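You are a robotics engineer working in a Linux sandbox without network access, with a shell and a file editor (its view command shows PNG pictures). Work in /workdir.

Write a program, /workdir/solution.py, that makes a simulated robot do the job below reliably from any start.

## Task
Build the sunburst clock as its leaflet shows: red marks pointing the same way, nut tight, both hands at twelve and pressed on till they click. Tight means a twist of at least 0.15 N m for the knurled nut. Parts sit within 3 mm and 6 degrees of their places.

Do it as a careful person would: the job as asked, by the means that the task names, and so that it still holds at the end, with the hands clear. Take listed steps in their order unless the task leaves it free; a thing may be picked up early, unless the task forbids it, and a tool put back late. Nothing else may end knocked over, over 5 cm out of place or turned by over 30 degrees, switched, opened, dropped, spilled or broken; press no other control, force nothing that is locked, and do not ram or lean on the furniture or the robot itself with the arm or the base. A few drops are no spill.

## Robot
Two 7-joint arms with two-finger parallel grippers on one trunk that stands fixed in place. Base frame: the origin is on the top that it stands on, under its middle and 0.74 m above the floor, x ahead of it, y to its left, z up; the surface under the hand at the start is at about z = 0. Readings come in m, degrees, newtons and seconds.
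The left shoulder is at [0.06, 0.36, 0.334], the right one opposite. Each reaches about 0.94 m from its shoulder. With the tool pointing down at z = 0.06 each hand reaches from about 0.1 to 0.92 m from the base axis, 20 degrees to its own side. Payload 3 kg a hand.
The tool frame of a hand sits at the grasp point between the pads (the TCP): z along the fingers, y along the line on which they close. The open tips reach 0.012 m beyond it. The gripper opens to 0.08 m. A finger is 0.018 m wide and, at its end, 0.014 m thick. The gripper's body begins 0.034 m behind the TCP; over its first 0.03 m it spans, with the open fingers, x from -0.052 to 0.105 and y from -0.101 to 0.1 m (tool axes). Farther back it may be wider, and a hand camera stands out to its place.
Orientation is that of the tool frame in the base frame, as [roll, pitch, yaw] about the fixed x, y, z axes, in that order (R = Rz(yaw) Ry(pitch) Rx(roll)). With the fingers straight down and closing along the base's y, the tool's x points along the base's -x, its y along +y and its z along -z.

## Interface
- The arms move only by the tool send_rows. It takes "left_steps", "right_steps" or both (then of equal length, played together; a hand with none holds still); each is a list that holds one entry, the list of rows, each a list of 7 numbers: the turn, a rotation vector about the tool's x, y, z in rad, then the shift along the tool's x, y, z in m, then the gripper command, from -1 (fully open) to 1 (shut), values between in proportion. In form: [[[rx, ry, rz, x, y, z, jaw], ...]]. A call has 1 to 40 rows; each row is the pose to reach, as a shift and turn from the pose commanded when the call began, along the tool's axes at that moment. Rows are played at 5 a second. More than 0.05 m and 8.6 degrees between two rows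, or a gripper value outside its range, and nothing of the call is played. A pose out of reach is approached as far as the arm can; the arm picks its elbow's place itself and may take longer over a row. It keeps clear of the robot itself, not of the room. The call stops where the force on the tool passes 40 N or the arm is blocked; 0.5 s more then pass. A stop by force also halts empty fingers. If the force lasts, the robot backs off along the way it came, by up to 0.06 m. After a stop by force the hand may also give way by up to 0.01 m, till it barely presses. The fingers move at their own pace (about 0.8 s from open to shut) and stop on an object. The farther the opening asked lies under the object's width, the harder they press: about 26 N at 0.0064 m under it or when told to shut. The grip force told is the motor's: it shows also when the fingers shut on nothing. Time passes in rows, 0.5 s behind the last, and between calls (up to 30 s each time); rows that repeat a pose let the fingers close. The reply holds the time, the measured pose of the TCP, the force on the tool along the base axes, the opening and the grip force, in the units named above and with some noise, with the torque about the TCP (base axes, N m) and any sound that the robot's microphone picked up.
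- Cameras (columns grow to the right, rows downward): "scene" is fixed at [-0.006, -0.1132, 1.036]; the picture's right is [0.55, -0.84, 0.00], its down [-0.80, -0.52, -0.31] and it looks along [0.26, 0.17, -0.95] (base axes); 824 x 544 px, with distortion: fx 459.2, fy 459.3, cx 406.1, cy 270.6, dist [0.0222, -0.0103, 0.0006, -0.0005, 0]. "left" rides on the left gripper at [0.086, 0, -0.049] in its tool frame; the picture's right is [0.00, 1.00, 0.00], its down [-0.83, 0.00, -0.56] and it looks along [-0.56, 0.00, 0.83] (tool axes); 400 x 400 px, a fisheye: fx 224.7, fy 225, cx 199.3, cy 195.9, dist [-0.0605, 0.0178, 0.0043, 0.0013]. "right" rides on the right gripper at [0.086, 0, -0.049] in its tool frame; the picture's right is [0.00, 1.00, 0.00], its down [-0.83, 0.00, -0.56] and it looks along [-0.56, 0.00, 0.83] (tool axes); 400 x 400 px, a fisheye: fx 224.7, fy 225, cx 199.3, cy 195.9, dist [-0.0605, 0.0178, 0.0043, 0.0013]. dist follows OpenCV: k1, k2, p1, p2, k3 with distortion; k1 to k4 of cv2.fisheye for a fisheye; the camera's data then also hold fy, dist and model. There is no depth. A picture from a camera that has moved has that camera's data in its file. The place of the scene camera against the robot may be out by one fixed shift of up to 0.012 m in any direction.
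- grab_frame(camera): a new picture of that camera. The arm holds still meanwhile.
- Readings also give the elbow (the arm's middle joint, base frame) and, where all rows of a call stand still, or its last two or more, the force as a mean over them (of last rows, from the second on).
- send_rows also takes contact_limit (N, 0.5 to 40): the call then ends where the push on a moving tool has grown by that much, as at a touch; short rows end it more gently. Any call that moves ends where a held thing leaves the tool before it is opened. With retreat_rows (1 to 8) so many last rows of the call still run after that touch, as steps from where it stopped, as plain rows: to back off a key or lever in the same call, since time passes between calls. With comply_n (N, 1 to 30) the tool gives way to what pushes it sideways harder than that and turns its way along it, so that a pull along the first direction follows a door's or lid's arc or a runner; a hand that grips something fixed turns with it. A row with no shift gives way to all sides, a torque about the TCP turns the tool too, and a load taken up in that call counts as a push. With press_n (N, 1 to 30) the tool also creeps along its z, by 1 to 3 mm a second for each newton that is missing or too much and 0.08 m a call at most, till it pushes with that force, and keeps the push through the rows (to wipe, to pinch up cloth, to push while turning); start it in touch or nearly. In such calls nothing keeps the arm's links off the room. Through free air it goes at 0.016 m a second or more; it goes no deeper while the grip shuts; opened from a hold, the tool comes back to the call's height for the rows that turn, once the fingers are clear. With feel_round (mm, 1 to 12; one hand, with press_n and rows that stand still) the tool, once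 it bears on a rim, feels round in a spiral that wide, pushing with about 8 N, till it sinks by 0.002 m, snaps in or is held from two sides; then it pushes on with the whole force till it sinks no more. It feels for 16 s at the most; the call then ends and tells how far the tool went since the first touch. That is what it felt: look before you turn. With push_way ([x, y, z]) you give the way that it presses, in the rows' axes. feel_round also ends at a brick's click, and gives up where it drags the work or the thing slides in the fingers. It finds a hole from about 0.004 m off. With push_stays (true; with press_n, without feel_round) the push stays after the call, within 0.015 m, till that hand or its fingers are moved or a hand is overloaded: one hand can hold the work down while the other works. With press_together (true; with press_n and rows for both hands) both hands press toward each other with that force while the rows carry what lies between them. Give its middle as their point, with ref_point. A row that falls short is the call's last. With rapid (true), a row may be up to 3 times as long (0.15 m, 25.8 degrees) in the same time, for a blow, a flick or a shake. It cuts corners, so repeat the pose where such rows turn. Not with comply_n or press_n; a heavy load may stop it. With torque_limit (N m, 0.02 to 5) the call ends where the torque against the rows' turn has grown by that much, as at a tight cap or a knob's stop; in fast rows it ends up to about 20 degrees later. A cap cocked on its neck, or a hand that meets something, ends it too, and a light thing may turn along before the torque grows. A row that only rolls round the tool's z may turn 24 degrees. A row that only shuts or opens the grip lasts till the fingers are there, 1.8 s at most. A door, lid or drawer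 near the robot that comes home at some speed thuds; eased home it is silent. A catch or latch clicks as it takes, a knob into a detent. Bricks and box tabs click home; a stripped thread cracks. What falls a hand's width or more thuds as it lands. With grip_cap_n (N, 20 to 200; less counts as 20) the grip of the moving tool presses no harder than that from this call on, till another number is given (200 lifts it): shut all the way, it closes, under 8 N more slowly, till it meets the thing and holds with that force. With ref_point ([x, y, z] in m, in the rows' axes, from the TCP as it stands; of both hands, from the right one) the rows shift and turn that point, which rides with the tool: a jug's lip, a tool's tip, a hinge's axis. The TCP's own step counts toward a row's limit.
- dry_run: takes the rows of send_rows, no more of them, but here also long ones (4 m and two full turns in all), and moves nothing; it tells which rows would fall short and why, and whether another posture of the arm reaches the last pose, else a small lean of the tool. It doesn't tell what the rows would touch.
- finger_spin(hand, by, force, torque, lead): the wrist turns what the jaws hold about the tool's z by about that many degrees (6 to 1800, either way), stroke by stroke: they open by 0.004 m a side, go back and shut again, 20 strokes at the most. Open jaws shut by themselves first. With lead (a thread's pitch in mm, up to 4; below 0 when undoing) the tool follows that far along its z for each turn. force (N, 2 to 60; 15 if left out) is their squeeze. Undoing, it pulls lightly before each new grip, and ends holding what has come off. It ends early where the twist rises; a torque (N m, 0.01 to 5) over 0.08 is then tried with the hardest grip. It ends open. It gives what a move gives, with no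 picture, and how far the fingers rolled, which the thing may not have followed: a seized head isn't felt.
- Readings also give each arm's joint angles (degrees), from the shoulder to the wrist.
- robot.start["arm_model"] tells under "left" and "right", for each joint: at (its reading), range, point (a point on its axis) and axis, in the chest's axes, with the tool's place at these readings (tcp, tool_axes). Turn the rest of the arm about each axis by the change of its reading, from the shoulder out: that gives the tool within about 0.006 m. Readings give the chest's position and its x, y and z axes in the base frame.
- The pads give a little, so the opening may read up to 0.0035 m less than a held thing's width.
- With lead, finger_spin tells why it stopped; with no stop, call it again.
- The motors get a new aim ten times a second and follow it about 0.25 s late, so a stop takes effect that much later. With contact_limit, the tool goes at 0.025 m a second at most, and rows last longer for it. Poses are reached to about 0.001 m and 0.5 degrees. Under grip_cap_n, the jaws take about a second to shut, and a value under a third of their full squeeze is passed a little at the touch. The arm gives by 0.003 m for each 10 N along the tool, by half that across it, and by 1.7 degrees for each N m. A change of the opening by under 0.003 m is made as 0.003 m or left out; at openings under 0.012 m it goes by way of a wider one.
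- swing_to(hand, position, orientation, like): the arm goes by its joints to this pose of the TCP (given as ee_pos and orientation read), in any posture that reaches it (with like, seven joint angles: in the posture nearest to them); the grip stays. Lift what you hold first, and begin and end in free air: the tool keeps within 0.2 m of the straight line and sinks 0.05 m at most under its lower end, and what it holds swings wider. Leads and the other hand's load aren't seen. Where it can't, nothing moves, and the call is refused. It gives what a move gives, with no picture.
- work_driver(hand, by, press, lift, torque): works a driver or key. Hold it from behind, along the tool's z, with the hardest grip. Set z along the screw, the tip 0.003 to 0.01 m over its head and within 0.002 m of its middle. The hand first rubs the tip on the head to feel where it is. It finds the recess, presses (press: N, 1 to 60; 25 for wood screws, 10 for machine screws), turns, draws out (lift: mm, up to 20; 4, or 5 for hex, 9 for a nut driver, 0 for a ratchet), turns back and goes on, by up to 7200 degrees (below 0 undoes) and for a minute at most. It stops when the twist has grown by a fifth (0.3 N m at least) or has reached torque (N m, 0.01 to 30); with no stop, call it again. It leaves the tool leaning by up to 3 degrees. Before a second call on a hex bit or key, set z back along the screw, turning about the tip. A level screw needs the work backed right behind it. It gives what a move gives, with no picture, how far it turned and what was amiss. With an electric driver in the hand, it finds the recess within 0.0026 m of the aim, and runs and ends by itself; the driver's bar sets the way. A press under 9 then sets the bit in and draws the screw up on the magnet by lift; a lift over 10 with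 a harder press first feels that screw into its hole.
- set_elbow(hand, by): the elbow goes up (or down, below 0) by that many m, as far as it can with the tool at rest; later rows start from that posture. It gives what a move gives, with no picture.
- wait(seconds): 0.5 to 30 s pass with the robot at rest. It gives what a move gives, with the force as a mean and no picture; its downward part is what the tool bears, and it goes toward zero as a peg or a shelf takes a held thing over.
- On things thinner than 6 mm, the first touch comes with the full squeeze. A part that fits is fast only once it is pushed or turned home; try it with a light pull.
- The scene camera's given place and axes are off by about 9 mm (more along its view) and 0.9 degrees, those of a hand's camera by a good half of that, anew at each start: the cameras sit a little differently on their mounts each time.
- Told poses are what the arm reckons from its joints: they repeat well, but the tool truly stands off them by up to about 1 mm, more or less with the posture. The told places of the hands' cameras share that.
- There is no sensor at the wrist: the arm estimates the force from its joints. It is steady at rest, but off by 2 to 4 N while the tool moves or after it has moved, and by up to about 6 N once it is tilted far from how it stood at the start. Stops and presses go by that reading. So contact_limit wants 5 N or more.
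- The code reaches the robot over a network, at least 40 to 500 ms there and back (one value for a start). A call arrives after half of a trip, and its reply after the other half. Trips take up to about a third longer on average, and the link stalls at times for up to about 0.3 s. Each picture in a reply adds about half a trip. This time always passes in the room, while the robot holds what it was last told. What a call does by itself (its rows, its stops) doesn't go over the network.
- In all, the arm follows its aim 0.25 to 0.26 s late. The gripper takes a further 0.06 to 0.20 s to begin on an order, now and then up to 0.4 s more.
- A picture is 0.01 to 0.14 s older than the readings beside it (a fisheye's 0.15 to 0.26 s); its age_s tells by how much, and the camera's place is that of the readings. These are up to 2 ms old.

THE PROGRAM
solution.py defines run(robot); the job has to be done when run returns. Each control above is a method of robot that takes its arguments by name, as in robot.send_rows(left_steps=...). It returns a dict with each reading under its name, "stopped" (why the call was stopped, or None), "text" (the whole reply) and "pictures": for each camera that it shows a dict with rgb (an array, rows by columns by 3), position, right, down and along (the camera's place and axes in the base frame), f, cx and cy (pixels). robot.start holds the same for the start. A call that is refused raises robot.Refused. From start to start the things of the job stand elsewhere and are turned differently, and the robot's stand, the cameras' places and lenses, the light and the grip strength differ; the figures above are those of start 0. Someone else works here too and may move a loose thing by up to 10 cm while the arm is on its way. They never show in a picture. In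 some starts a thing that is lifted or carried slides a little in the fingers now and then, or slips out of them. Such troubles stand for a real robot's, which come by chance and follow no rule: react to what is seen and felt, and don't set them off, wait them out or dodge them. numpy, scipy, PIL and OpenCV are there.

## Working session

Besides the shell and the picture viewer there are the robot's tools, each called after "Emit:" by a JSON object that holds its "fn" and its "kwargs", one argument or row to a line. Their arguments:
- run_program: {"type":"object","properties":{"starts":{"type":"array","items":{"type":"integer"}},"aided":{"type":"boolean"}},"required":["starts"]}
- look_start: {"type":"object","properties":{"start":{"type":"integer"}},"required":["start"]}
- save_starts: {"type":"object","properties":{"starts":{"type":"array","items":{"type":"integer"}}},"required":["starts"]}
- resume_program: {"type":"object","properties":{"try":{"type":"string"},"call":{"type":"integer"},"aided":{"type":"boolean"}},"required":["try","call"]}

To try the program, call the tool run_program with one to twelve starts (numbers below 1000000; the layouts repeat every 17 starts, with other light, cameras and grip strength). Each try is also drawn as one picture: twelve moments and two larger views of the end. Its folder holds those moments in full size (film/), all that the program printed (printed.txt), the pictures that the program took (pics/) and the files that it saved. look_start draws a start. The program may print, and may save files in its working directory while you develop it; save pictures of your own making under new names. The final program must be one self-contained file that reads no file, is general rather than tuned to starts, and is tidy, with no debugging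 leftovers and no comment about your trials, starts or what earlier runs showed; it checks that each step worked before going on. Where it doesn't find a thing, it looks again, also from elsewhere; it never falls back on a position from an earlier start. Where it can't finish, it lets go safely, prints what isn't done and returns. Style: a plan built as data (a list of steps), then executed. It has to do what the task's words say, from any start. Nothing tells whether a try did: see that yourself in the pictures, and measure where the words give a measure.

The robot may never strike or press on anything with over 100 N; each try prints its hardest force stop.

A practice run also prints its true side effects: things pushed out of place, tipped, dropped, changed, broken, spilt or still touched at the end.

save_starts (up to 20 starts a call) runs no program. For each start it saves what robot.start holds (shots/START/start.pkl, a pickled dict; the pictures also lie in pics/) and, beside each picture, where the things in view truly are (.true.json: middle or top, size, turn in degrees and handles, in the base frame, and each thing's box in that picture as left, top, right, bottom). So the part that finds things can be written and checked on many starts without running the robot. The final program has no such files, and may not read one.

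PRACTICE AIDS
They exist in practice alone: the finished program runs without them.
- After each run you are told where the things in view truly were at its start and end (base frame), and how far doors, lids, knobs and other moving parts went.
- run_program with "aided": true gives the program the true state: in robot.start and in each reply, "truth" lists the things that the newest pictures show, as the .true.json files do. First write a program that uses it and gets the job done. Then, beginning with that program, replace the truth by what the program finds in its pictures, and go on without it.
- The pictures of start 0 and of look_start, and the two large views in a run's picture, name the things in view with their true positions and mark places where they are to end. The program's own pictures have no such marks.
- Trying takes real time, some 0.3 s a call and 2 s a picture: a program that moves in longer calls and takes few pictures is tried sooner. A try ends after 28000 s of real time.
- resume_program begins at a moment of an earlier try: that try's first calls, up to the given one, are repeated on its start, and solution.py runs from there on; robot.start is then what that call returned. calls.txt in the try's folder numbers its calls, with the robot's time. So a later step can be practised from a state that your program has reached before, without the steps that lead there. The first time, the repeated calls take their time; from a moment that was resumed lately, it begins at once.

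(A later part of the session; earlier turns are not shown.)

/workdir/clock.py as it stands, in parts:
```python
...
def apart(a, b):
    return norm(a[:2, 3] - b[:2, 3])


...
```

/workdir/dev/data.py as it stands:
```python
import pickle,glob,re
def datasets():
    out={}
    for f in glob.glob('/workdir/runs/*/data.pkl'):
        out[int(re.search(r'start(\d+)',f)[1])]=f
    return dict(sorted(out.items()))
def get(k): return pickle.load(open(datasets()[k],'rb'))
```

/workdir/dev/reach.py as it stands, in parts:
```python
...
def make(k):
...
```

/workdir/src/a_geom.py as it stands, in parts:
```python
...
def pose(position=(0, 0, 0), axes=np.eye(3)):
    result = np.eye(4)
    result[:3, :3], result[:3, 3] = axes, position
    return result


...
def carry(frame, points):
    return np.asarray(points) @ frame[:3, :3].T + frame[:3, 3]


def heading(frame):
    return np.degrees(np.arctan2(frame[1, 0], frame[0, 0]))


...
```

```bash
cd /workdir; cat src/c_view.py src/f_bench.py
```

```text
# ---------------------------------------------------------------- pictures

CAMERA = pose((0.086, 0, -0.049), np.array([[0, -0.8267, -0.5626], [1, 0, 0], [0, -0.5626, 0.8267]]))
PICTURE_RADIUS = 226


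class Mount:
    """How a hand camera truly sits, against the place that is told for it."""

    def __init__(self):
        self.error = np.eye(4)
        self.calibrated = False


def camera_at(place, yaw, tilt):
    """The tool pose that puts the camera at this place."""
    return shift(*place) @ downward(yaw, tilt) @ shift(*-CAMERA[:3, 3])


def camera_on(target, distance, yaw, tilt):
    """The tool pose that has the target in the middle of the picture."""
    return camera_at(target - distance * (downward(yaw, tilt) @ CAMERA)[:3, 2], yaw, tilt)


def unit(vectors):
    return vectors / np.maximum(norm(vectors, axis=-1, keepdims=True), 1e-12)


def log_colour(colours):
    return np.log(np.maximum(colours, 0) + 10)


def gripper_boxes(gap):
    """Lowest and highest corners, in the tool's frame, of the boxes that cover the gripper."""
    boxes = [[(-0.05, -0.11, -0.2), (0.031, 0.11, -0.033)]]
    for way, (wide, thick, low, high) in product((1, -1), ((0.01, 0.016, -0.02, 0.0125), (0.012, 0.03, -0.04, -0.01))):
        boxes.append(np.sort([(-wide, way * (gap / 2 + 0.001), low), (wide, way * (gap / 2 + thick), high)], 0))
    return np.array(boxes)


class View:
    """One picture of a hand camera."""

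    def __init__(self, picture, mount, gap, held=None):
        self.mount, self.gap, self.held = mount, gap, held
        axes = np.stack([picture["right"], picture["down"], picture["along"]], 1)
        self.told = pose(picture["position"], Rotation.from_matrix(axes).as_matrix())
        self.tool = self.told @ inv(CAMERA)
        self.image = cv2.GaussianBlur(np.asarray(picture["rgb"], np.float32), (0, 0), 0.6)
        self.centre = np.array([picture["cx"], picture["cy"]])
        self.focal = np.array([picture["f"], picture["fy"]])
        self.lens = [*picture["dist"][3::-1], 1.0]

    @property
    def camera(self):
        return self.told @ self.mount.error

    def pixels(self, points, camera=None):
        local = carry(inv(self.camera if camera is None else camera), points)
        angle = np.arctan2(norm(local[..., :2], axis=-1), local[..., 2])
        return self.centre + self.focal * unit(local[..., :2]) * (angle * np.polyval(self.lens, angle ** 2))[..., None]

    def colours(self, pixels):
        """The colours at a two-dimensional array of pixels."""
        return cv2.remap(self.image, pixels.astype(np.float32), None, cv2.INTER_CUBIC)

    def shows(self, points):
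        """Which points lie within the picture and not behind the gripper."""
        pixels = self.pixels(points)
        seen = ((pixels > 4) & (pixels < np.array(self.image.shape[1::-1]) - 5)).all(-1)
        seen &= norm(pixels - self.centre, axis=-1) < PICTURE_RADIUS
        eye = carry(inv(self.tool), self.camera[:3, 3])
        sight = carry(inv(self.tool), points) - eye + 1e-9
        doubt = 0.0 if self.mount.calibrated else 0.006
        for low, high in gripper_boxes(self.gap):
            a, b = (low - doubt - eye) / sight, (high + doubt - eye) / sight
            seen &= np.minimum(a, b).max(-1).clip(0) > np.maximum(a, b).min(-1).clip(None, 1)
        return seen


# ---------------------------------------------------------------- fitting an outline

PROFILE_STEP = 0.25
WEAKEST_EDGE = 0.07

# Pieces of the outline, their points in the part's frame, where each was seen, and its normal there.
Matches = namedtuple("Matches", "pieces points pixels normals found")


def match_edges(view, shape, where, reach, covers):
    """Looks for each visible piece of the outline within reach pixels of where it should be."""
    edges, eye = shape.edges, carry(inv(where), view.camera[:3, 3])
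    outward = unit(np.cross(edges.tangents, eye - edges.points))
    points = edges.points + outward * edges.bulge[:, None, None]
    wall = np.cross(edges.tangents[:, 1], (0, 0, 1))
    keep = edges.facing * (wall * (eye - points[:, 1])).sum(1) >= 0
    keep &= ~shape.hides(points[:, 1] + wall * 0.8 * MM, eye)
    for side in (-1, 1):
        probes = carry(where, points[:, 1 + side] + outward[:, 1] * (side + 0.5) * 0.6 * MM)
        keep &= view.shows(probes)
        for cover in covers:
            keep &= ~cover.shape.hides(carry(inv(cover.pose), probes), carry(inv(cover.pose), view.camera[:3, 3]))
    points, count = points[keep], keep.sum()
    if not count:
        return Matches(np.zeros(0, int), np.zeros((0, 3)), np.zeros((0, 2)), np.zeros((0, 2)), np.zeros(0, bool))

    pixels = view.pixels(carry(where, points))
    along = unit(view.pixels(carry(where, points + 1e-5 * edges.tangents[keep])) - pixels)
    normals = np.stack([-along[..., 1], along[..., 0]], -1)
    offsets = np.arange(-reach - 2.5, reach + 2.6, PROFILE_STEP)
    profiles = view.colours((pixels[:, :, None] + normals[:, :, None] * offsets[:, None]).reshape(3 * count, -1, 2))
    profiles = profiles.reshape(count, 3, -1, 3).mean(1)

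    rows, logs = np.arange(count), log_colour(profiles)
    tones = np.array([TONES[tone] for tone in edges.tone[keep]])
    steps = np.einsum("nkc,nc->nk", logs[:, 5:-15] - logs[:, 15:-5], tones)
    best = (steps * np.exp(-0.4 * (offsets[10:-10] / reach) ** 2)).argmax(1)
    near = profiles[rows[:, None], best[:, None] + np.arange(21)]
    slopes = np.einsum("nkc,nc->nk", near[:, :-6] - near[:, 6:], near[:, 5] - near[:, 15])
    peak = slopes[:, 1:-1].argmax(1) + 1
    a, b, c = (slopes[rows, peak + k] for k in (-1, 0, 1))
    offset = offsets[best + peak + 3] + PROFILE_STEP * np.clip((a - c) / np.minimum(a - 2 * b + c, -1e-6) / 2, -1, 1)
    found = (steps[rows, best] > WEAKEST_EDGE) & (b >= a) & (b >= c)
    return Matches(np.flatnonzero(keep), points[:, 1], pixels[:, 1] + normals[:, 1] * offset[:, None], normals[:, 1], found)


def misfit(view, matches, where, camera=None):
    """How many pixels each edge that was found lies off the outline."""
    off = view.pixels(carry(where, matches.points), camera) - matches.pixels
    return (off * matches.normals).sum(1)[matches.found]


def settle(residuals, spread, start, scale):
    """Robust least squares for numbers that are expected within spread of zero."""
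    x = np.array(start, float)
    for _ in range(4):
        off = residuals(x)
        rates = np.stack([residuals(x + 1e-6 * step) - off for step in np.eye(len(x))], 1) / 1e-6
        weighted = rates.T / (scale ** 2 + off ** 2) / 2
        x -= np.linalg.solve(weighted @ rates + np.diag(spread ** -2.0), weighted @ off + x / spread ** 2)
    return x


def leeway(across, up, tilt, spin):
    """How far a pose may be off: across and up in mm, tilt and spin in degrees."""
    return np.r_[np.array([across, across, up]) * MM, np.radians([tilt, tilt, spin])]


def fit(shape, views, guess, spread, reach=4.0, covers=lambda view, where: (), carrier=lambda view: np.eye(4)):
    """The part near a guessed pose; its quality is the share of its visible outline that was found."""
    x = np.zeros(6)
    for span in [r for r in (12.0, 8.0, 6.0, 4.0, 3.0, 2.0, 1.5, 1.5) if r <= reach]:
        places = [carrier(view) @ guess for view in views]
        matches = [match_edges(view, shape, place @ twist(x), span, covers(view, place @ twist(x)))
                   for view, place in zip(views, places)]

        def residuals(change):
            moved = twist(change)
            return np.concatenate([misfit(v, m, p @ moved) for v, m, p in zip(views, matches, places)])

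        x = settle(residuals, spread, x, span / 4)
    visible = sum(len(m.found) for m in matches)
    quality = (abs(residuals(x)) < 0.8).sum() / max(visible, len(shape.edges.bulge) / 6)
    thing = Thing(shape, guess @ twist(x), quality)
    thing.matches = matches
    return thing


def calibrate(views, backs):
    """The mount's error and the back's pose that explain all views, and how many pixels the worst is off."""
    mount = views[0].mount
    first, x = level(backs[0].pose, 0.0), np.zeros(12)
    matches = [back.matches[0] for back in backs]

    def misfits(change):
        where = first @ twist(change[6:])
        return [misfit(view, m, where, view.told @ mount.error @ twist(change[:6])) for view, m in zip(views, matches)]

    for scale in (8.0, 2.0, 0.5, 0.4):
        x = settle(lambda change: np.concatenate(misfits(change)),
                   np.r_[leeway(8, 8, 1, 1), leeway(20, 1, 0.3, 3)], x, scale)
    return mount.error @ twist(x[:6]), first @ twist(x[6:]), max(np.median(abs(off)) for off in misfits(x))


# ---------------------------------------------------------------- searching the table

DIRECTIONS = 16
ROSE = np.array([(np.cos(a), np.sin(a)) for a in np.arange(DIRECTIONS) * 2 * np.pi / DIRECTIONS], np.float32)


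def edge_evidence(view, grid, z, tone, facing):
    """For each direction and each place at height z: how much it looks like such an edge, and if it is seen."""
    points = np.dstack([grid, np.full(grid.shape[:2], z)])
    pixels = view.pixels(points)
    shade = cv2.GaussianBlur(log_colour(view.colours(pixels)) @ np.float32(TONES[tone]), (0, 0), 0.8)
    slope = -np.dstack(np.gradient(shade))
    stretch = 1 / np.maximum(norm(np.gradient(pixels, axis=0), axis=2), 0.3).clip(None, 1)
    size = norm(slope, axis=2) + 1e-6
    strength = np.clip(size * stretch / 0.04 - 0.4, 0, 1)
    agreement = np.clip((slope @ ROSE.T) / size[..., None] * 5 - 3.8, 0, 1) * strength[..., None]
    agreement = cv2.blur(cv2.dilate(agreement.astype(np.float32), np.ones((3, 3))), (3, 3))
    seen = view.shows(points)[..., None] & (facing * ((view.camera[:2, 3] - grid) @ ROSE.T) >= 0)
    return np.moveaxis([(agreement - 0.35) * seen, seen], -1, 1).astype(np.float32)


def search(shape, views, centre, extent, z, cell, count, headings=None, vacant=lambda places: True):
    """The likeliest poses of a part that lies flat at height z, within extent of the centre."""
    edges = shape.edges
    pick = np.linspace(0, len(edges.bulge) - 1, min(len(edges.bulge), 160)).astype(int)
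    outward = unit(np.cross(edges.tangents[pick, 1], (0, 0, 1)))
    points = edges.points[pick, 1] + outward * edges.bulge[pick, None]
    layers = list(zip(np.round(points[:, 2] / (2 * cell)) * 2 * cell + z, edges.tone[pick], edges.facing[pick]))
    radius = norm(points[:, :2], axis=1).max()
    border, size = int(radius / cell) + 2, (np.broadcast_to(extent, 2) / cell).astype(int)
    grid = np.dstack(np.meshgrid(*(c + np.arange(-n - border, n + border + 1) * cell
                                   for c, n in zip(centre, size)), indexing="ij"))
    evidence = {}
    for layer in set(layers):
        votes, voters = sum(edge_evidence(view, grid, *layer) for view in views)
        evidence[layer] = votes / np.maximum(voters, 1) ** 0.75
    best, best_heading = np.full(2 * size + 1, -np.inf), np.zeros(2 * size + 1)
    for angle in np.arange(*(headings or (0, 360 / shape.symmetry)), np.degrees(2 * cell / radius)):
        cells = np.round(spun(points[:, :2], angle) / cell).astype(int) + border
        ways = (spun(outward[:, :2], angle) @ ROSE.T).argmax(1)
        score = np.zeros(best.shape, np.float32)
        for layer, (i, j), way in zip(layers, cells, ways):
            score += evidence[layer][way, i:i + best.shape[0], j:j + best.shape[1]]
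        best_heading[score > best] = angle
        best = np.maximum(best, score)
    grid = grid[border:-border, border:-border]
    peaks = np.argwhere((best > 0) & (best == cv2.dilate(best, np.ones((9, 9)))) & vacant(grid))
    peaks = peaks[np.argsort(-best[tuple(peaks.T)])][:count]
    return [shift(*grid[i, j], z) @ turn("z", best_heading[i, j]) for i, j in peaks]


# ---------------------------------------------------------------- what lies where

TABLE_MIDDLE, TABLE_EXTENT = (0.28, -0.08), (0.38, 0.68)
# Camera places (x, y to the arm's own side, z) and tilts from which the table is seen.
LOOKOUTS = [((0.32, 0.10, 0.40), 10), ((0.17, 0.15, 0.37), 20), ((0.32, 0.42, 0.40), 20)]
# Distance, yaw and tilt of the views of the back that calibrate a camera, with spares.
CALIBRATION_VIEWS = [(0.24, -20, 30), (0.17, -20, 0), (0.16, 70, 15), (0.15, 150, 0),
                     (0.2, 30, 20), (0.19, 110, 10), (0.2, -70, 10), (0.22, 0, 0), (0.22, 90, 0)]
KIT = [(DIAL, 1), (NUT, 1), (MINUTE_HAND, 1), (HOUR_HAND, 1), (BROWN_RAY, 3), (TEAL_RAY, 3)]
RAYS, HANDS = (BROWN_RAY, TEAL_RAY), (HOUR_HAND, MINUTE_HAND)
SMALL = (NUT, *HANDS)
# The heights at which a loose part may lie: table and ray rest; back, rays and dial.
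REST_HEIGHT = 0.01
ON_TABLE, ON_CLOCK = (0.0, REST_HEIGHT), (0.018, 0.026, 0.029)
SEARCH_PLACES = list(product((0.42, 0.18), (-0.25, 0.25, -0.5, 0.0, 0.5)))


def apart(a, b):
    return norm(a[:2, 3] - b[:2, 3])


def share_found(thing, pieces):
    """How much of these pieces of its outline was found, or None if too few were in sight."""
    found = np.concatenate([m.found[pieces[m.pieces]] for m in thing.matches])
    return found.mean() if len(found) >= 5 else None


def is_back(back, heading_known):
    """Whether a fit agrees with the back's rings, its spokes and its red mark."""
    spokes, mark = share_found(back, BACK.edges.bulge > 0), share_found(back, BACK.edges.tone == "red")
    return back.quality > 0.5 and (spokes or 0) > 0.5 and (heading_known if mark is None else mark > 0.4)


class Bench:
    """The arms, and what their cameras have found out about the table."""

    def __init__(self, robot):
        self.room = Room()
        self.arms = {side: Arm(robot, side, self.room) for side in SIDES}
        self.back = None
        self.mounted = []
        self.loose = []
        self.lost = {}
        self.kit_places, self.ray_places = [], []

    def other(self, arm):
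        return self.arms[SIDES[1 - SIDES.index(arm.side)]]

    def set_back(self, where):
        self.back = self.room.clock = where

    def clock(self, back):
        """The parts that are on the back, where they are when it lies at this pose."""
        return [Thing(part.shape, back @ part.pose) for part in self.mounted]

    def covers(self, view, back):
        held = [Thing(view.held.shape, view.tool @ view.held.pose)] if view.held else []
        return self.clock(back) + held

    def fit_back(self, views, guess, spread, reach):
        return fit(BACK, views, guess, spread, reach, self.covers)

    def seek_back(self, view):
        """The back, wherever it lies in this picture, or None."""
        if self.back is None:
            guesses = search(BACK, [view], TABLE_MIDDLE, TABLE_EXTENT, 0.0, 0.004, 3)
        else:
            way = heading(self.back)
            guesses = search(BACK, [view], self.back[:2, 3], 0.13, 0.0, 0.003, 3, (way - 28, way + 28))
        spread = leeway(4, 1.5, 0.3, 2) if view.mount.calibrated else leeway(8, 8, 1, 3)
        nearest = max((self.fit_back([view], guess, spread, 8) for guess in guesses),
                      key=lambda back: back.quality, default=None)
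        if nearest is None:
            return None
        for angle in (0, 60, -60, 120, -120, 180):
            back = self.fit_back([view], nearest.pose @ turn("z", angle), spread, 3)
            if is_back(back, self.back is not None and not angle):
                return back
        return None

    def see_back(self, arm, view):
        """Brings the back's pose up to date; False if the arm had to go and look for it."""
        back = self.fit_back([view], self.back, leeway(2, 1, 0.3, 1), 6)
        back = back if is_back(back, True) else self.seek_back(view)
        if back:
            self.set_back(back.pose)
            return True
        arm.withdraw()
        for view in chain(self.views_of(arm, self.back[:3, 3], 0.28), self.lookouts(arm)):
            back = self.seek_back(view)
            if back:
                self.set_back(back.pose)
                return False
        raise Setback("the clock back is out of sight")

    def views_of(self, arm, place, distance):
        """Pictures of a place from the sides that the arm gets to."""
        self.other(arm).park()
        for yaw in (0, 90, -90, 45, -45, 180):
            for tilt in (15, 35):
                try:
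                    arm.swing_to(camera_on(place, distance, yaw, tilt))
                except Setback:
                    continue
                yield arm.look()
                break

    def lookouts(self, arm, places=LOOKOUTS):
        """Takes a picture from each of these places that the arm gets to."""
        self.other(arm).park()
        for (x, y, z), tilt in places:
            try:
                arm.swing_to(camera_at((x, y if arm.side == "left" else -y, z), 0, tilt))
            except Setback:
                continue
            yield arm.look()

    def find_back_and_leaflet(self):
        for arm in self.arms.values():
            for view in self.lookouts(arm):
                if self.room.leaflet is None:
                    guesses = search(LEAFLET, [view], (0.52, -0.1), (0.2, 0.36), 0.0, 0.004, 1, (-25, 25))
                    leaflets = [fit(LEAFLET, [view], guess, leeway(10, 6, 1, 3), 8) for guess in guesses]
                    if leaflets and leaflets[0].quality > 0.75:
                        self.room.leaflet = level(leaflets[0].pose, 0.0)
                back = self.seek_back(view)
                if back:
                    self.set_back(level(back.pose, 0.0))
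                if self.back is not None and self.room.leaflet is not None:
                    return
        if self.back is None:
            raise Setback("the clock back was not found")

    def calibrate(self, arm):
        """Learns how the arm's camera sits, from views of the back."""
        self.other(arm).park()
        views, backs = [], []
        for distance, yaw, tilt in CALIBRATION_VIEWS * 2:
            try:
                arm.swing_to(camera_on(carry(self.back, (0, 0, 0.018)), distance,
                                       -yaw if arm.side == "left" else yaw, tilt))
            except Setback:
                continue
            view = arm.look()
            back = self.seek_back(view)
            if back is None:
                continue
            if apart(back.pose, self.back) > 0.03:
                views, backs = [], []
            self.set_back(level(back.pose, 0.0))
            views, backs = views[-3:] + [view], backs[-3:] + [back]
            if len(views) == 4:
                error, where, worst = calibrate(views, backs)
                if worst < 0.7:
                    arm.mount.error, arm.mount.calibrated = error, True
                    backs = [self.fit_back([view], where, leeway(1, 1, 0.3, 0.3), 2) for view in views]
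                    arm.mount.error, where, _ = calibrate(views, backs)
                    return self.set_back(where)
        raise Setback(f"the {arm.side} camera could not be calibrated")

    def vacant(self, places, keep_off=0.11):
        """Where a part could lie that is not yet known, at least keep_off from the clock's axis."""
        vacant = norm(places - self.back[:2, 3], axis=-1) >= keep_off
        for x, y, radius in ((0.05, 0.36, 0.08), (0.05, -0.36, 0.08), (-0.01, 0, 0.06)):
            vacant &= norm(places - (x, y), axis=-1) > radius
        if self.room.leaflet is not None:
            x, y = np.moveaxis((places - self.room.leaflet[:2, 3]) @ self.room.leaflet[:2, :2], -1, 0)
            vacant &= (x < 0) | (abs(y) > LEAFLET_WIDTH / 2)
        for thing in self.loose:
            outline = carry(thing.pose, thing.shape.corners)[:, :2]
            for corner in np.linspace(outline, outline.mean(0), 6).reshape(-1, 2):
                vacant &= norm(places - corner, axis=-1) > 0.012
        return vacant

    def seek(self, shape, views, count, centre=TABLE_MIDDLE, extent=TABLE_EXTENT, heights=(0.0,), shun=()):
        """Notes up to so many more loose parts of a shape, away from the places to shun."""
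        shun = [*shun, *(part.pose for part in self.clock(self.back) if part.shape is shape)]
        things = []
        for z in heights:
            def vacant(places):
                free = self.vacant(places, 0.0 if z > REST_HEIGHT else 0.065 if len(heights) > 1 else 0.11)
                for where in shun:
                    free &= norm(places - where[:2, 3], axis=-1) > 0.015
                return free

            guesses = search(shape, views, centre, extent, z, 0.003 if shape is DIAL else 0.002, 4 * count + 2,
                             vacant=vacant)
            things += [fit(shape, views, guess, leeway(3, 0.5, 0.3, 6), 3) for guess in guesses]
        found = []
        for thing in sorted(things, key=lambda thing: -thing.quality):
            if thing.quality > 0.5 and len(found) < count and self.vacant(thing.pose[:2, 3], 0.0):
                found.append(Thing(shape, level(thing.pose, thing.pose[2, 3]), thing.quality))
                self.loose.append(found[-1])
        return found

    def seek_near(self, shape, place, shun=()):
        """Looks closely round a place for one more loose part of a shape."""
        on_clock = norm(place[:2] - self.back[:2, 3]) < 0.2
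        for arm in sorted(self.arms.values(), key=lambda arm: abs(ROOT[arm.side][1, 3] - place[1])):
            views = list(islice(self.views_of(arm, np.r_[place[:2], 0.0], 0.25), 2))
            if views:
                back = on_clock and self.seek_back(views[-1])
                if back:
                    self.set_back(back.pose)
                found = self.seek(shape, views, 1, place[:2], 0.15, ON_TABLE + ON_CLOCK * int(on_clock), shun)
                if found:
                    return found
        return []

    def look_for(self, shape):
        """Finds a part that is missing: where it was last seen, then all over the table, then more closely."""
        lost = self.lost.get(shape, [])
        found = self.seek_near(shape, lost[-1][:3, 3]) if lost else []
        if not found:
            views = [view for arm in self.arms.values() for view in self.lookouts(arm)]
            found = self.seek(shape, views, 1, heights=ON_TABLE, shun=lost)
        for place in [self.back[:2, 3], *SEARCH_PLACES]:
            found = found or self.seek_near(shape, np.array(place))
        if not found:
            raise Setback(f"no {shape.name} was found")
        return found

    def lose(self, shape, where):
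        """Notes that a part is not, or no longer, at this pose."""
        self.lost.setdefault(shape, []).append(where)

    def survey(self, step):
        """Finds the back and the leaflet, calibrates both cameras, and finds the loose parts."""
        for arm in self.arms.values():
            arm.rise(max(0.36 - arm.tool[2, 3], 0.01), 0.04)
        self.find_back_and_leaflet()
        views = []
        for arm in self.arms.values():
            if not arm.mount.calibrated:
                self.calibrate(arm)
            views += self.lookouts(arm)
        self.loose = []
        for shape, count in KIT:
            self.seek(shape, views, count, heights=(REST_HEIGHT if shape in RAYS else 0.0,))
        self.kit_places = [thing.pose[:2, 3] for thing in self.loose if thing.shape not in RAYS]
        self.ray_places = [thing.pose for thing in self.loose if thing.shape in RAYS]
        if self.ray_places:
            self.room.clutter = level(np.median(self.ray_places, 0), 0.0) @ shift(0.095)
```

```bash
cd /workdir; cat dev/spy.py dev/reach.py dev/probe4.py dev/probe.py dev/probe2.py; cat solution.py; ls dev runs
```

```text
"""dev instrumentation: logs fits and replies to log.txt, keeps pictures with truth, stores state per step"""
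import sys,time,pickle,traceback; sys.path[:0]=['/workdir','/workdir/dev']
import clock as C, numpy as np
np.set_printoptions(precision=2,suppress=True,linewidth=200)
SC=np.array([1e3]*3+[57.3]*3)
SH={x.name:x for x in(C.BACK,C.DIAL,C.NUT,C.BROWN_RAY,C.TEAL_RAY,C.HOUR_HAND,C.MINUTE_HAND,C.LEAFLET)}
LOG=None
def log(*a):
    global LOG
    LOG=LOG or open('log.txt','w'); print(*a,file=LOG,flush=True)
class Spy:
    def __init__(s,robot):
        s._r=robot; s.start=robot.start; s.Refused=robot.Refused; s.n=0; s.truth=robot.start.get('truth'); s.fits=[]; s.views={}; s.t=0
    def __getattr__(s,name):
        f=getattr(s._r,name)
        def call(**kw):
            s.n+=1
            try: r=f(**kw)
            except s.Refused as e: log(f' #{s.n} {name} REFUSED {e}'); raise
            if name=='grab_frame': s.truth=r.get('truth')
            else:
                side=kw.get('hand') or ('left' if 'left_steps' in kw else 'right'); s.t=r['t']
                opt={k:v for k,v in kw.items() if k not in('hand','left_steps','right_steps','position','orientation','like','push_way')}
                extra=[l[:110] for l in r['text'].split('\n') if not l.startswith(('left','right','chest','t:','stops so far'))]
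                who=sys._getframe(1)
                while who.f_code.co_name in('rows','glide','move','rise','press','set_jaw','swing','hop'): last=who.f_code.co_name; who=who.f_back
                if opt or extra or r['stopped']: log(f" #{s.n} {who.f_code.co_name} {side[0]} {opt} z={r[side+'_ee_pos'][2]*1e3:.1f} F={r[side+'_force']} T={r[side+'_ft_torque'][2]} gap={r[side+'_finger_gap']}/{r[side+'_grip_force']} {extra or ''}")
            return r
        return call
def wrapm(cls,name,after):
    f=getattr(cls,name)
    def g(self,*a,**k):
        r=f(self,*a,**k); after(self,r,*a); return r
    setattr(cls,name,g)
def install(robot):
    spy=Spy(robot); fit0=C.fit; V0=C.View.__init__
    def init(self,picture,*a,**k):
        V0(self,picture,*a,**k); self.pic=picture; self.n=spy.n; self.truth=spy.truth
    C.View.__init__=init
    def fit(shape,views,guess,spread,reach=4.,covers=lambda v,w:(),carrier=None):
        t=fit0(shape,views,guess,spread,reach,covers,carrier or (lambda v:np.eye(4)))
        who=sys._getframe(1)
        while who.f_code.co_name in('fit_back','<genexpr>'): who=who.f_back
        if views[0].mount.calibrated and (who.f_code.co_name!='seek' or t.quality>.45):
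            log(f"   fit#{views[-1].n} {who.f_code.co_name} {shape.name} q={t.quality:.2f} n={sum(len(m.found) for m in t.matches)} d={C.untwist(C.inv(guess)@t.pose)*SC} at={t.pose[:3,3]*1e3}")
            spy.fits.append(dict(who=who.f_code.co_name,shape=shape.name,held=carrier is not None,guess=guess,pose=t.pose,q=t.quality,spread=spread,reach=reach,views=[v.n for v in views],covers=[[(c.shape.name,c.pose) for c in covers(v,t.pose)] for v in views]))
        for v in views: spy.views[v.n]=dict(pic=v.pic,gap=v.gap,error=v.mount.error,truth=v.truth)
        return t
    C.fit=fit
    wrapm(C.Picker,'choose',lambda j,r,*a: log('choice',r and (r.arm.side,f'cost {r.cost:.1f} drawback {r.grip.drawback:.1f} yaw {C.heading(r.grip.tool):.0f} tilt {180-C.lean(r.grip.tool):.0f} x {r.grip.tool[0,3]*1e3:.0f} open {r.grip.opening*1e3:.0f} parked {r.parked[0]}',r.posture.round(),r.thing.pose[:3,3]*1e3)))
    wrapm(C.Job,'wring',lambda j,r,*a: log('   wring',round(r,3)))
    wrapm(C.Job,'choose_ball',lambda j,r,*a: log('ball',r.arm.side,round(r.cost,1),round(180-C.lean(r.grip.tool)),r.posture.round()))
    wrapm(C.Job,'offset',lambda j,r,*a: log('   offset',C.untwist(r)*SC))
    wrapm(C.Job,'nut_height',lambda j,r,*a: log('   nut height',round(r*1e3,2),[(t['yaw'],t['foot_top_z'][0]) for t in spy.truth or [] if t['name'] in('knurled nut','clock back')]))
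    spy.save=lambda: pickle.dump(dict(fits=spy.fits,views=spy.views),open('fits.pkl','wb'))
    return spy
def restore(job,path):
    s=pickle.load(open(path,'rb'))
    job.set_back(s['back']); job.loose=[C.Thing(SH[n],p) for n,p in s['loose']]; job.mounted=[C.Thing(SH[n],p) for n,p in s['mounted']]
    job.room.leaflet=s['leaflet']; job.room.clutter=s['clutter']; job.kit_places=s.get('kit',[t.pose[:2,3] for t in job.loose]); job.ray_places=s.get('rays',[])
    for k,a in job.arms.items(): a.mount.error,a.offsets,a.jaw=s['err'][k]; a.mount.calibrated=True; a.read(a.reply)
def store(job,spy,path='state.pkl'):
    pickle.dump(dict(back=job.back,loose=[(t.shape.name,t.pose) for t in job.loose],mounted=[(t.shape.name,t.pose) for t in job.mounted],leaflet=job.room.leaflet,clutter=job.room.clutter,kit=job.kit_places,rays=job.ray_places,err={s:(a.mount.error,a.offsets,a.jaw) for s,a in job.arms.items()},n=spy.n),open(path,'wb'))
def run(robot,state=None,first=0,last=99,prepare=None):
    spy=install(robot); job=C.Job(spy); t0=time.time()
    try:
        if state: restore(job,state)
        if prepare: prepare(job)
        for k,step in list(enumerate(C.PLAN))[first:last+1]:
            log(f'== {k} {step.name} call {spy.n} t={spy.t} real={time.time()-t0:.0f}')
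            if not job.carry_out(step): print('GAVE UP at',step.name); job.carry_out(C.STAND_CLEAR); break
            store(job,spy,f'state{k}.pkl')
        else: print('done',round(time.time()-t0),'s')
    except Exception: traceback.print_exc(file=sys.stdout)
    log(f'== end call {spy.n} t={spy.t} real={time.time()-t0:.0f}'); spy.save()
import sys,json,pickle,time; from pv import *
class R:
    class Refused(Exception): pass
def truths(k):
    out={}
    for c in('left','right','scene'):
        for t in json.load(open(f'/workdir/shots/{k}/pics/000_{c}.true.json'))['things']: out[(t['name'],tuple(t['centre']))]=t
    return list(out.values())
def make(k):
    r=R(); r.start=pickle.load(open(f'/workdir/shots/{k}/start.pkl','rb')); j=Job(r); T=truths(k)
    try: T=get(k)['truth']+[t for s in get(k)['shots'] for t in s['truth']]+T
    except Exception: pass
    seen=[]
    for t in T:
        if t['name'] not in SH: continue
        sh=SH[t['name']]; P=true_pose(t)
        if any(s is sh and (sh not in RAYS or apart(p,P)<.02) for s,p in seen): continue
        seen.append((sh,P))
        if sh is BACK: j.set_back(P)
        elif sh is LEAFLET: j.room.leaflet=P
        else: j.loose.append(Thing(sh,P))
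    j.kit_places=[t.pose[:2,3] for t in j.loose if t.shape not in RAYS]
    j.ray_places=[t.pose for t in j.loose if t.shape in RAYS]
    j.room.clutter=level(np.median([t.pose for t in j.loose if t.shape in RAYS],0),0.)@shift(.095)
    for s in SIDES: j.room.postures[s]=PARKED[0].copy()
    return j
if __name__=='__main__':
  for k in map(int,sys.argv[1:]):
    j=make(k); line=f'{k}: '; t0=time.time()
    for step in PLAN[1:-1]:
        if step.shape is None: continue
        for stage in range(3):
            th=[t for t in j.loose if t.shape is step.shape]
            if not th: line+=' MISSING'; break
            c=j.choose(th,grips(step.shape),step.place); direct=c is not None
            if c is None: c=j.choose(th,fetching_grips(step.shape))
            if c is None: line+=' NONE '+step.name; break
            j.room.postures[j.other(c.arm).side]=c.parked
            a=c.arm; a.gap=c.grip.opening
            r1=j.room.route(a.side,c.posture,a.load(),a.chance); j.room.postures[a.side]=c.posture
            a.held=Thing(step.shape,inv(c.grip.closed)); a.gap=c.grip.width
            j.loose.remove(c.thing)
            spot=next((s for s in j.free_spots(step.shape) if j.posture_over(a,s@c.grip.closed,a.posture)[1] is not None),None)
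            goal=j.back@step.place if direct else spot
            p2=None if goal is None else j.posture_over(a,goal@c.grip.closed,c.posture)[1]
            r2=p2 is not None and j.room.route(a.side,p2,a.load(),a.chance)
            if p2 is not None: j.room.postures[a.side]=p2
            a.held=None
            D=inv(c.grip.closed)@c.grip.tool
            line+=f" {step.name.split()[1][:1] if step.shape in RAYS else step.name[:4]}{'' if direct else f'(F t{180-lean(c.grip.tool):.0f} sk{angle_of(D):.0f} as{norm(D[:3,3])*1e3:.0f} x{c.grip.closed[0,3]*1e3:.0f} ->{None if spot is None else spot[:2,3]*1e3})'}:{c.cost:.1f}{a.side[0]}{c.parked[0]:.0f}/{len(r1) if r1 else 'X'}{len(r2) if r2 else 'X'}{'' if spot is not None else ' NOSPOT'}"
            if direct: j.mounted.append(Thing(step.shape,step.place)); break
            if spot is None: break
            j.loose.append(Thing(step.shape,spot))
    print(line,f'{time.time()-t0:.0f}s',flush=True)
from probe2 import *
import spy,re
def test(robot,job,side,tool,near,opening):
    arm=job.arms[side]; job.other(arm).park(); arm.set_jaw(opening)
    base=min(ROOT.values(),key=lambda r:apart(r,tool)); u=unit(np.r_[tool[:2,3]-base[:2,3],0])
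    c,q=job.room.best_posture(side,[tool,lifted(tool)],np.array(near,float))
    if q is None: print(side,'no posture'); return
    print('##',side,q,'tilt',round(180-lean(tool)),'open',opening,parts(job.room,side,q))
    qs=[followed(side,q,shift(*u*d)@lifted(tool)) for d in np.arange(0,.061,.005)]
    try: arm.swing(qs[-1])
    except Setback as e: print('  gate',e); return
    stops=between(arm.aim,lifted(tool),.005)+between(lifted(tool),tool,.005)
    print('  dry',dry(robot,arm,stops)['text'][:200].replace('\n',' '))
    for gap in (opening,.01):
        arm.set_jaw(gap)
        for k in range(len(qs)-2,-1,-1):
            if not try_swing(robot,arm,qs[k]): print('  gap',gap,'refused at',k*5,parts(job.room,side,qs[k])); break
        else: print('  gap',gap,'all accepted')
        st=arm.glide(lifted(tool),.005,contact_limit=8); print('  rows',st,(arm.tool[:3,3]-lifted(tool)[:3,3])*1e3,'out',try_swing(robot,arm,qs[-1]))
        arm.glide(tool_of(side,qs[-1]))
def run(robot):
    job=Job(robot); spy.restore(job,'/workdir/runs/023_start5/state2.pkl')
    for a in job.arms.values(): a.withdraw()
    ray=min(job.loose,key=lambda t:apart(t.pose,ROOT['left']))
    g=lambda x,t,s: ray.pose@grip_at((x,0,0),0,t,.02,.005,skew=s).tool
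    test(robot,job,'right',g(-.052,38,22),[45,45,26,116,-41,-10,-180],.033)
    test(robot,job,'right',g(-.04,50,22),[65,39,15,104,124,14,32],.035)
    test(robot,job,'left',g(-.04,50,22),[-25,-47,104,172,36,62,-54],.035)
    hand=shift(.0463,-.2486,0)@turn('z',-158)
    G=[x for x in fetching_grips(HOUR_HAND) if x.opening>.079 and abs(heading(x.tool)-50)<1 and lean(x.tool)<131 and x.tool[0,3]>0][0]
    job.loose=[]
    test(robot,job,'right',hand@G.tool,[49,2,42,172,17,56,4],.08)
    test(robot,job,'left',hand@G.tool,[98,30,-3,121,150,23,21],.08)
import sys; sys.path[:0]=['/workdir','/workdir/dev']
from clock import *
import pickle
np.set_printoptions(precision=1,suppress=True,linewidth=200)
def parts(room,side,q):
    c=ball_centres(link_frames(side,q)); r=BALLS[:,4]; a,b=SELF_PAIRS
    own=norm(c[a]-c[b],axis=1)-r[a]-r[b]; i=own.argmin()
    o=SIDES[1-SIDES.index(side)]; oc=ball_centres(link_frames(o,room.postures[o]))
    m=BALL_LINK>=2
    D=(norm(c[:,None]-oc,axis=2)-r[:,None]-r)+~m[:,None]; k=np.unravel_index(D.argmin(),D.shape)
    T=(norm(c[:,None]-TRUNK[:,:3],axis=2)-r[:,None]-TRUNK[:,3])+~m[:,None]; l=np.unravel_index(T.argmin(),T.shape)
    return f'own {own[i]*1e3:.0f} (L{BALL_LINK[a[i]]}#{a[i]}-L{BALL_LINK[b[i]]}#{b[i]}) other {D[k]*1e3:.0f} (L{BALL_LINK[k[0]]}#{k[0]}-L{BALL_LINK[k[1]]}#{k[1]}) trunk {T[l]*1e3:.0f} (L{BALL_LINK[l[0]]}#{l[0]}-#{l[1]})'
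def try_swing(robot,arm,q):
    tool=tool_of(arm.side,q)
    try: arm.read(robot.swing_to(hand=arm.side,position=tool[:3,3].tolist(),like=q.tolist(),orientation=Rotation.from_matrix(tool[:3,:3]).as_euler('xyz',degrees=True).tolist())); return True
    except robot.Refused as e: return False
def probe(robot,job,side,q,way=None,park=0):
    arm=job.arms[side]; room=job.room; q=np.array(q,float); job.other(arm).park(PARKED[park]); arm.set_jaw(.025)
    low=tool_of(side,q); qs=[q]
    for k in range(1,21): qs.append(follow(side,qs[-1][None],lifted(low,.012*k))[0])
    qs=[p for p in qs if range_left(p).min()>1]
    print('##',side,q,'tcp',low[:3,3]*1e3,len(qs))
    for top in range(len(qs)-1,-1,-4):
        try: arm.swing(qs[top]); break
        except Setback as e: print(' top',top,e,parts(room,side,qs[top]))
    else: return
    last=None
    for k in range(top-1,-1,-1):
        if not try_swing(robot,arm,qs[k]):
            print(' accepted',k+1,parts(room,side,qs[k+1])); print(' refused ',k,parts(room,side,qs[k])); break
    else: print(' all accepted',parts(room,side,q))
    st=arm.glide(lifted(low,-.02),.008,contact_limit=8)
    print(' rows:',st,(arm.tool[:3,3]-lifted(low,-.02)[:3,3])*1e3,arm.posture,parts(room,side,arm.posture))
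    if way is not None:
        for k in range(14):
            g=shift(*way)@arm.aim; st=arm.glide(g,contact_limit=8)
            if st or not arm.at(g):
                print(' lateral',k,st,(arm.tool[:3,3]-g[:3,3])*1e3,arm.force,parts(room,side,arm.posture),[l for l in arm.reply['text'].split('\n') if not l.startswith(('left','right','chest','t:'))]); break
        else: print(' lateral all',parts(room,side,arm.posture))
        arm.glide(shift(*-np.array(way)*k)@arm.aim)
    print(' swing out of there:',try_swing(robot,arm,qs[top]))
    arm.glide(lifted(low,.012*top)); 
def run(robot):
    job=Job(robot); job.room.leaflet=shift(.523,-.035)
    for a in job.arms.values(): a.rise(.03)
    for side,q,way in [('left',[62,35,18,115,-10,24,-30],(-.003,-.002,0)),('left',[49,43,32,103,-10,45,73],None),('right',[23,14,43,165,144,-24,-160],None),
        ('right',[-42,15,51,155,142,-19,77],None),('right',[75,36,1,119,-15,-6,-169],(-.003,.002,0)),('left',[38,26,43,138,-40,28,-143],(-.003,.003,0)),('right',[-8,13,6,164,-66,-3,20],(-.004,0,0))]:
        try: probe(robot,job,side,q,way)
        except Setback as e: print('setback',e)
from probe import *
def dry(robot,arm,stops):
    rows=[[*map(float,untwist(inv(arm.aim)@s)[[3,4,5,0,1,2]]),0.3] for s in stops]
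    return robot.dry_run(**{arm.side+'_steps':[rows]})
def run(robot):
    job=Job(robot); job.room.leaflet=shift(.563,.08)
    for a in job.arms.values(): a.rise(.03)
    L,R=job.arms['left'],job.arms['right']
    L.park()
    for q in ([-50,-8,0,120,0,50,-45],[-20,-8,-45,120,0,50,-45],[15,-8,-85,120,0,50,-45],[20,-25,-95,120,-20,60,-45]):
        print('park',try_swing(robot,L,np.array(q,float)),L.posture,L.tool[:3,3]*1e3)
    ray=shift(.204,.346,.01)@turn('z',80)
    g=ray@grip_at(-.054,0,0,180,30,0,0).tool
    st=shift(.07,-.02,.06)@g
    R.set_jaw(.025); R.swing_to(st); print(R.posture,parts(job.room,'right',R.posture))
    first=True
    for x,tilt,ln in product((-.054,-.043,-.025,0),(0,15,30,38),(0,10,20)):
        g=ray@shift(x)@turn('x',ln)@shift(-x)@grip_at(x,0,0,180,tilt,0,0).tool
        stops=[shift(.07-.005*k)@g for k in range(17)]
        r=dry(robot,R,stops)
        if first: print({k:v for k,v in r.items() if k!='pictures'}); first=False
        q=R.posture[None]
        for s in between(R.aim,stops[0],.02): q=follow('right',q,s)
        out=[]
        for s in stops: q=follow('right',q,s); out.append(parts(job.room,'right',q[0]))
        print(x,tilt,ln,repr(r['text'][:400])); print('   ',' | '.join(o.split('other')[1].split('trunk')[0] for o in out[6::2]))
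import sys; sys.path[:0]=['/workdir','/workdir/dev']
import probe4
def run(robot): probe4.run(robot)
dev:
__pycache__
build.sh
cal1.py
cal_back_cam.npy
cal_back_tcp.npy
cal_lback_cam.npy
cals.pkl
data.py
g1.py
g2.py
g_job_old.txt
geo.py
kin.py
kin0.py
lib.py
m0.png
m1.png
m2.png
m3.png
m4.png
mont.py
mount.py
probe.py
probe2.py
probe3.py
probe4.py
pv.py
r1.txt
r2.txt
reach.py
sh1.py
show.py
show_fits.py
spy.py
src_v1
t1.py
t10.py
t11.py
t12.py
t13.py
t14.py
t2.py
t3.py
t4.py
t5.py
t6.py
t7.py
t8.py
t9.py
t_kin.py
tight1.py
tri.py
v.png
v2.png
vis.py

runs:
002_start8
003_start8
004_start4
005_start0
005_start12
006_start11
006_start13
006_start14
006_start15
006_start2
006_start3
006_start4
006_start5
006_start7
006_start8
007_start8
008_start8
009_start8
010_start8
011_start8
012_start8
013_start8
014_start8
015_start11
015_start5
015_start7
016_start11
017_start5
018_start5
019_start5
020_start5
021_start7
022_start7
023_start4
023_start5
024_start5
```

```bash
cd /workdir; cat runs/024_start5/printed.txt; echo; tail -40 runs/023_start5/log.txt | cut -c1-260; cat runs/023_start5/printed.txt; cat dev/pv.py
```

```text
right no posture
right no posture
left no posture
## right [ 49.67   1.8   41.4  171.76  16.55  56.19   4.05] tilt 50 open 0.08 own 51 (L1#4-L8#43) other 283 (L6#28-L2#10) trunk 51 (L6#29-#38)
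  gate the right arm found no free way
## left [ 97.8   29.93  -3.42 120.78 150.22  22.93  20.55] tilt 50 open 0.08 own 53 (L5#25-L8#43) other 46 (L5#24-L2#10) trunk 40 (L5#20-#12)
  dry left hand would fall short: row 12, 13, 14, 15, 16, 17, 18, 19, 20, 21, 22, 23, 24, 25 (row 12: the arm would meet the robot's body; short by 0.008 m and 0.0 degrees; another posture of the arm reache
  gap 0.08 refused at 10 own 53 (L5#25-L8#43) other 55 (L5#24-L2#10) trunk 37 (L5#20-#12)
  rows None [-3.86 11.07 -0.64] out True
  gap 0.01 all accepted
  rows None [ 0.24 -0.03 -0.34] out True

 #131 swing_to REFUSED it found no way there; nothing moved
 #133 swing_to REFUSED it found no way there; nothing moved
 #135 swing_to REFUSED it found no way there; nothing moved
choice None
choice ('right', 'cost 22.0 drawback 13.3 yaw 22 tilt 50 x -41 open 35 parked -50.0', array([ 65.,  39.,  15., 104., 124.,  14.,  32.]), array([204.05, 346.72,  10.51]))
 #141 swing_to REFUSED it found no way there; nothing moved
 #143 swing_to REFUSED it found no way there; nothing moved
 #145 swing_to REFUSED it found no way there; nothing moved
 #147 swing_to REFUSED it found no way there; nothing moved
choice None
choice ('left', 'cost 23.5 drawback 13.5 yaw 22 tilt 45 x -53 open 33 parked -50.0', array([-18., -57., 104., 172.,  49.,  68., -62.]), array([204.05, 346.72,  10.51]))
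   fit#156 recognise long brown ray q=0.77 n=90 d=[-0.83  0.21  0.1   0.01  0.02 -0.09] at=[203.69 345.94  10.6 ]
   fit#156 recognise long brown ray q=0.78 n=90 d=[0.63 0.5  0.11 0.01 0.02 0.63] at=[203.68 345.93  10.62]
   fit#156 recognise long brown ray q=0.39 n=90 d=[-0.24  0.06  0.04 -0.01 -0.03  2.21] at=[205.64 357.45  10.54]
   fit#156 confirm short teal ray q=0.84 n=51 d=[-0.6  -0.39 -0.34 -0.01  0.03 -0.02] at=[250.63 339.21  10.23]
 #157 approach l {'contact_limit': 8.0} z=43.6 F=[-0.2, -0.5, 0.5] T=0.13 gap=0.0314/0.0 
   fit#159 approach long brown ray q=0.78 n=90 d=[ 0.25 -0.52  0.04 -0.01  0.09  0.12] at=[204.25 346.09  10.66]
 #160 close_on l {'contact_limit': 7.0} z=27.1 F=[1.5, -1.9, -0.2] T=0.25 gap=0.0314/0.0 
choice None
choice ('right', 'cost 28.4 drawback 12.8 yaw 22 tilt 38 x -53 open 33 parked -50.0', array([  45.,   45.,   26.,  117.,  -41.,  -10., -180.]), array([204.25, 346.09,  10.66]))
   fit#173 recognise long brown ray q=0.00 n=90 d=[0. 0. 0. 0. 0. 0.] at=[204.25 346.09  10.66]
   fit#173 recognise long brown ray q=0.16 n=90 d=[-0.77 -3.2   0.09  0.    0.01 -2.11] at=[176.97 348.79  10.75]
   fit#183 seek long brown ray q=0.73 n=180 d=[-0.1  -0.53  0.24 -0.11 -0.06  1.97] at=[166.78 392.04   0.24]
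   fit#183 seek long brown ray q=0.48 n=180 d=[ 2.88 -0.94  0.26  0.08 -0.05  1.47] at=[163.65 403.11   0.26]
   fit#183 seek long brown ray q=0.72 n=180 d=[ 0.7  -2.07 -0.85  0.13  0.09 -0.84] at=[168.19 391.08   9.15]
choice None
choice None
   fit#191 seek long brown ray q=0.52 n=90 d=[ 0.36 -0.88  0.34 -0.   -0.01 -0.19] at=[165.6  390.53   0.34]
   fit#191 seek long brown ray q=0.82 n=90 d=[ 0.82 -1.55  0.07 -0.   -0.01 -0.11] at=[166.19 391.09  10.07]
choice None
choice None
   fit#201 seek long brown ray q=0.52 n=90 d=[-0.88 -0.58  0.4   0.   -0.01 -0.3 ] at=[164.9 390.3   0.4]
   fit#201 seek long brown ray q=0.80 n=90 d=[-0.1  -1.15 -0.11 -0.01  0.01 -0.19] at=[165.34 391.16   9.89]
choice None
choice None
   fit#211 seek long brown ray q=0.51 n=90 d=[ 1.05 -0.7   0.35 -0.   -0.01 -0.29] at=[165.88 390.3    0.35]
   fit#211 seek long brown ray q=0.82 n=90 d=[-0.36 -1.02  0.02 -0.01 -0.01 -0.18] at=[166.4  390.95  10.02]
choice None
choice None
== end call 215 t=346.1 real=308
long brown ray at 8: the right arm found no free way
long brown ray at 8: the left arm found no free way
long brown ray at 8: the right arm found no free way
long brown ray at 8: the fingers did not close well on the long brown ray
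long brown ray at 8: the long brown ray is out of reach
long brown ray at 8: the long brown ray is out of reach
long brown ray at 8: the long brown ray is out of reach
long brown ray at 8: the long brown ray is out of reach
GAVE UP at long brown ray at 8
import sys,time; sys.path[:0]=['/workdir','/workdir/dev']
from clock import *
from data import *
from PIL import Image
np.set_printoptions(precision=2,suppress=True,linewidth=200)
def grid(ims,cols,out='/workdir/dev/v.png'):
    ims=list(ims)
    while len(ims)%cols: ims.append(np.zeros_like(ims[0]))
    Image.fromarray(np.vstack([np.hstack(ims[i:i+cols]) for i in range(0,len(ims),cols)])).save(out)
def true_pose(t):
    n=t['name']; c=t['centre']; z=t['foot_top_z'][0]
    if 'ray' in n and 'rest' not in n: return shift(c[0],c[1],z)@turn('z',t['yaw'])@shift(-.006 if 'brown' in n else .008)
    off={'clock back':-.0103,'short hour hand':-.014,'long minute hand':-.0215,'clock leaflet':-.0965}.get(n,0)
    return shift(c[0],c[1],z)@turn('z',t['yaw']+90)@shift(off)
SH={'clock back':BACK,'short hour hand':HOUR_HAND,'long minute hand':MINUTE_HAND,'clock leaflet':LEAFLET,'clock dial':DIAL,'knurled nut':NUT,'long brown ray':BROWN_RAY,'short teal ray':TEAL_RAY}
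def views(d,mounts=None):
    mounts=mounts or {s:Mount() for s in SIDES}; out=[]
    for s in d['shots']:
        v=View(s['pic'],mounts[s['side']],s['gap']); v.tag=s['tag']; v.side=s['side']; v.truth=s['truth']; v.raw=s['pic']['rgb']; out.append(v)
    return out
def tr(v,name,d=None):
    L=[t for t in v.truth if t['name']==name] or ([t for t in d['truth'] if t['name']==name] if d else [])
    return [true_pose(t) for t in L]
def err(A,B):
    return np.r_[(A[:3,3]-B[:3,3])*1e3,wrap(heading(A)-heading(B)),lean(A)]
def overlay(v,m,where,s=2,crop=None,size=None):
    im=cv2.resize(getattr(v,'raw',np.clip(v.image,0,255).astype(np.uint8)),None,fx=s,fy=s,interpolation=cv2.INTER_CUBIC)
    px=v.pixels(carry(where,m.points)); r=((px-m.pixels)*m.normals).sum(1)
    for p,q,f,e in zip(px,m.pixels,m.found,r):
        col=(0,255,0) if f and abs(e)<.8 else (255,0,255) if f else (0,80,255)
        cv2.circle(im,tuple(np.round((p+.5)*s-.5).astype(int)),1,col,-1)
        if f and abs(e)>=.8: cv2.line(im,tuple(np.round((p+.5)*s-.5).astype(int)),tuple(np.round((q+.5)*s-.5).astype(int)),col,1)
    if crop:
        c=((px.max(0)+px.min(0))/2*s).astype(int) if len(px) else np.array([200*s]*2); h=crop*s//2
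        im=np.pad(im,((h,h),(h,h),(0,0)))[c[1]:c[1]+2*h,c[0]:c[0]+2*h].copy()
    return im
import pickle
def cviews(k):
    d=get(k); V=views(d); C=pickle.load(open('/workdir/dev/cals.pkl','rb'))
    for v in V: v.mount.error=C[k,v.side][0]; v.mount.calibrated=True
    return d,V
```

```bash
cd /workdir; cat > dev/lay.py <<'EOF'
from reach import *
for k in range(17):
    j=make(k)
    out=[]
    for t in j.loose:
        P=carry(t.pose,t.shape.corners)
        d=min(norm(P[:,:2]-r[:2,3],axis=1).min() for r in ROOT.values()); dc=min(apart(t.pose,r) for r in ROOT.values())
        if dc<.19 or norm(t.pose[:2,3])<.17: out.append(f'{t.shape.name} {t.pose[:2,3]*1e3} h{heading(t.pose):.0f} c{dc*1e3:.0f} min{d*1e3:.0f}')
    print(k,'back',j.back[:2,3]*1e3,round(heading(j.back)),'|',' | '.join(out))
EOF
cd dev; python3 lay.py
```

```text
0 back [260.24 -25.92] -174 | long brown ray [165.9 262. ] h89 c144 min106 | short teal ray [213.14 263.  ] h89 c181 min159 | hour hand [   5.86 -135.46] h106 c231 min225 | minute hand [  34.39 -229.33] h35 c133 min127
1 back [340.8  136.43] -8 | minute hand [  85.64 -220.45] h108 c142 min136
2 back [297.   71.3] -90 | 
3 back [237.74  84.78] 83 | long brown ray [245.14 322.11] h101 c189 min170
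4 back [302.08   6.24] -96 | nut [  90. -115.] h159 c247 min234 | hour hand [  45.98 -246.76] h-158 c114 min106
5 back [294.15  65.01] -17 | long brown ray [203.96 346.09] h80 c145 min131 | minute hand [ 214.8  -250.65] h-20 c190 min184
6 back [340.74  98.1 ] 5 | hour hand [101.58 -53.13] h-58 c310 min284 | minute hand [ 206.03 -310.71] h147 c154 min129
7 back [375.71 -25.54] 3 | 
8 back [347.7    7.18] -1 | 
9 back [254.7  109.18] -1 | 
10 back [354.78 100.26] -7 | long brown ray [241.84 346.06] h98 c182 min169
11 back [310.92  46.24] -84 | nut [  99. -117.] h45 c246 min233 | hour hand [ 167.43 -260.21] h-100 c147 min121 | minute hand [ 146.47 -210.71] h51 c173 min167
12 back [ 337.71 -247.54] 3 | 
13 back [416.29   2.54] -177 | 
14 back [297.67 -31.95] 105 | 
15 back [331.08  65.24] -96 | long brown ray [193.63 309.03] h96 c143 min123 | short teal ray [240.16 314.96] h96 c186 min171
16 back [295.  -51.7] -90 | nut [ 119. -204.] h-8 c167 min154
```

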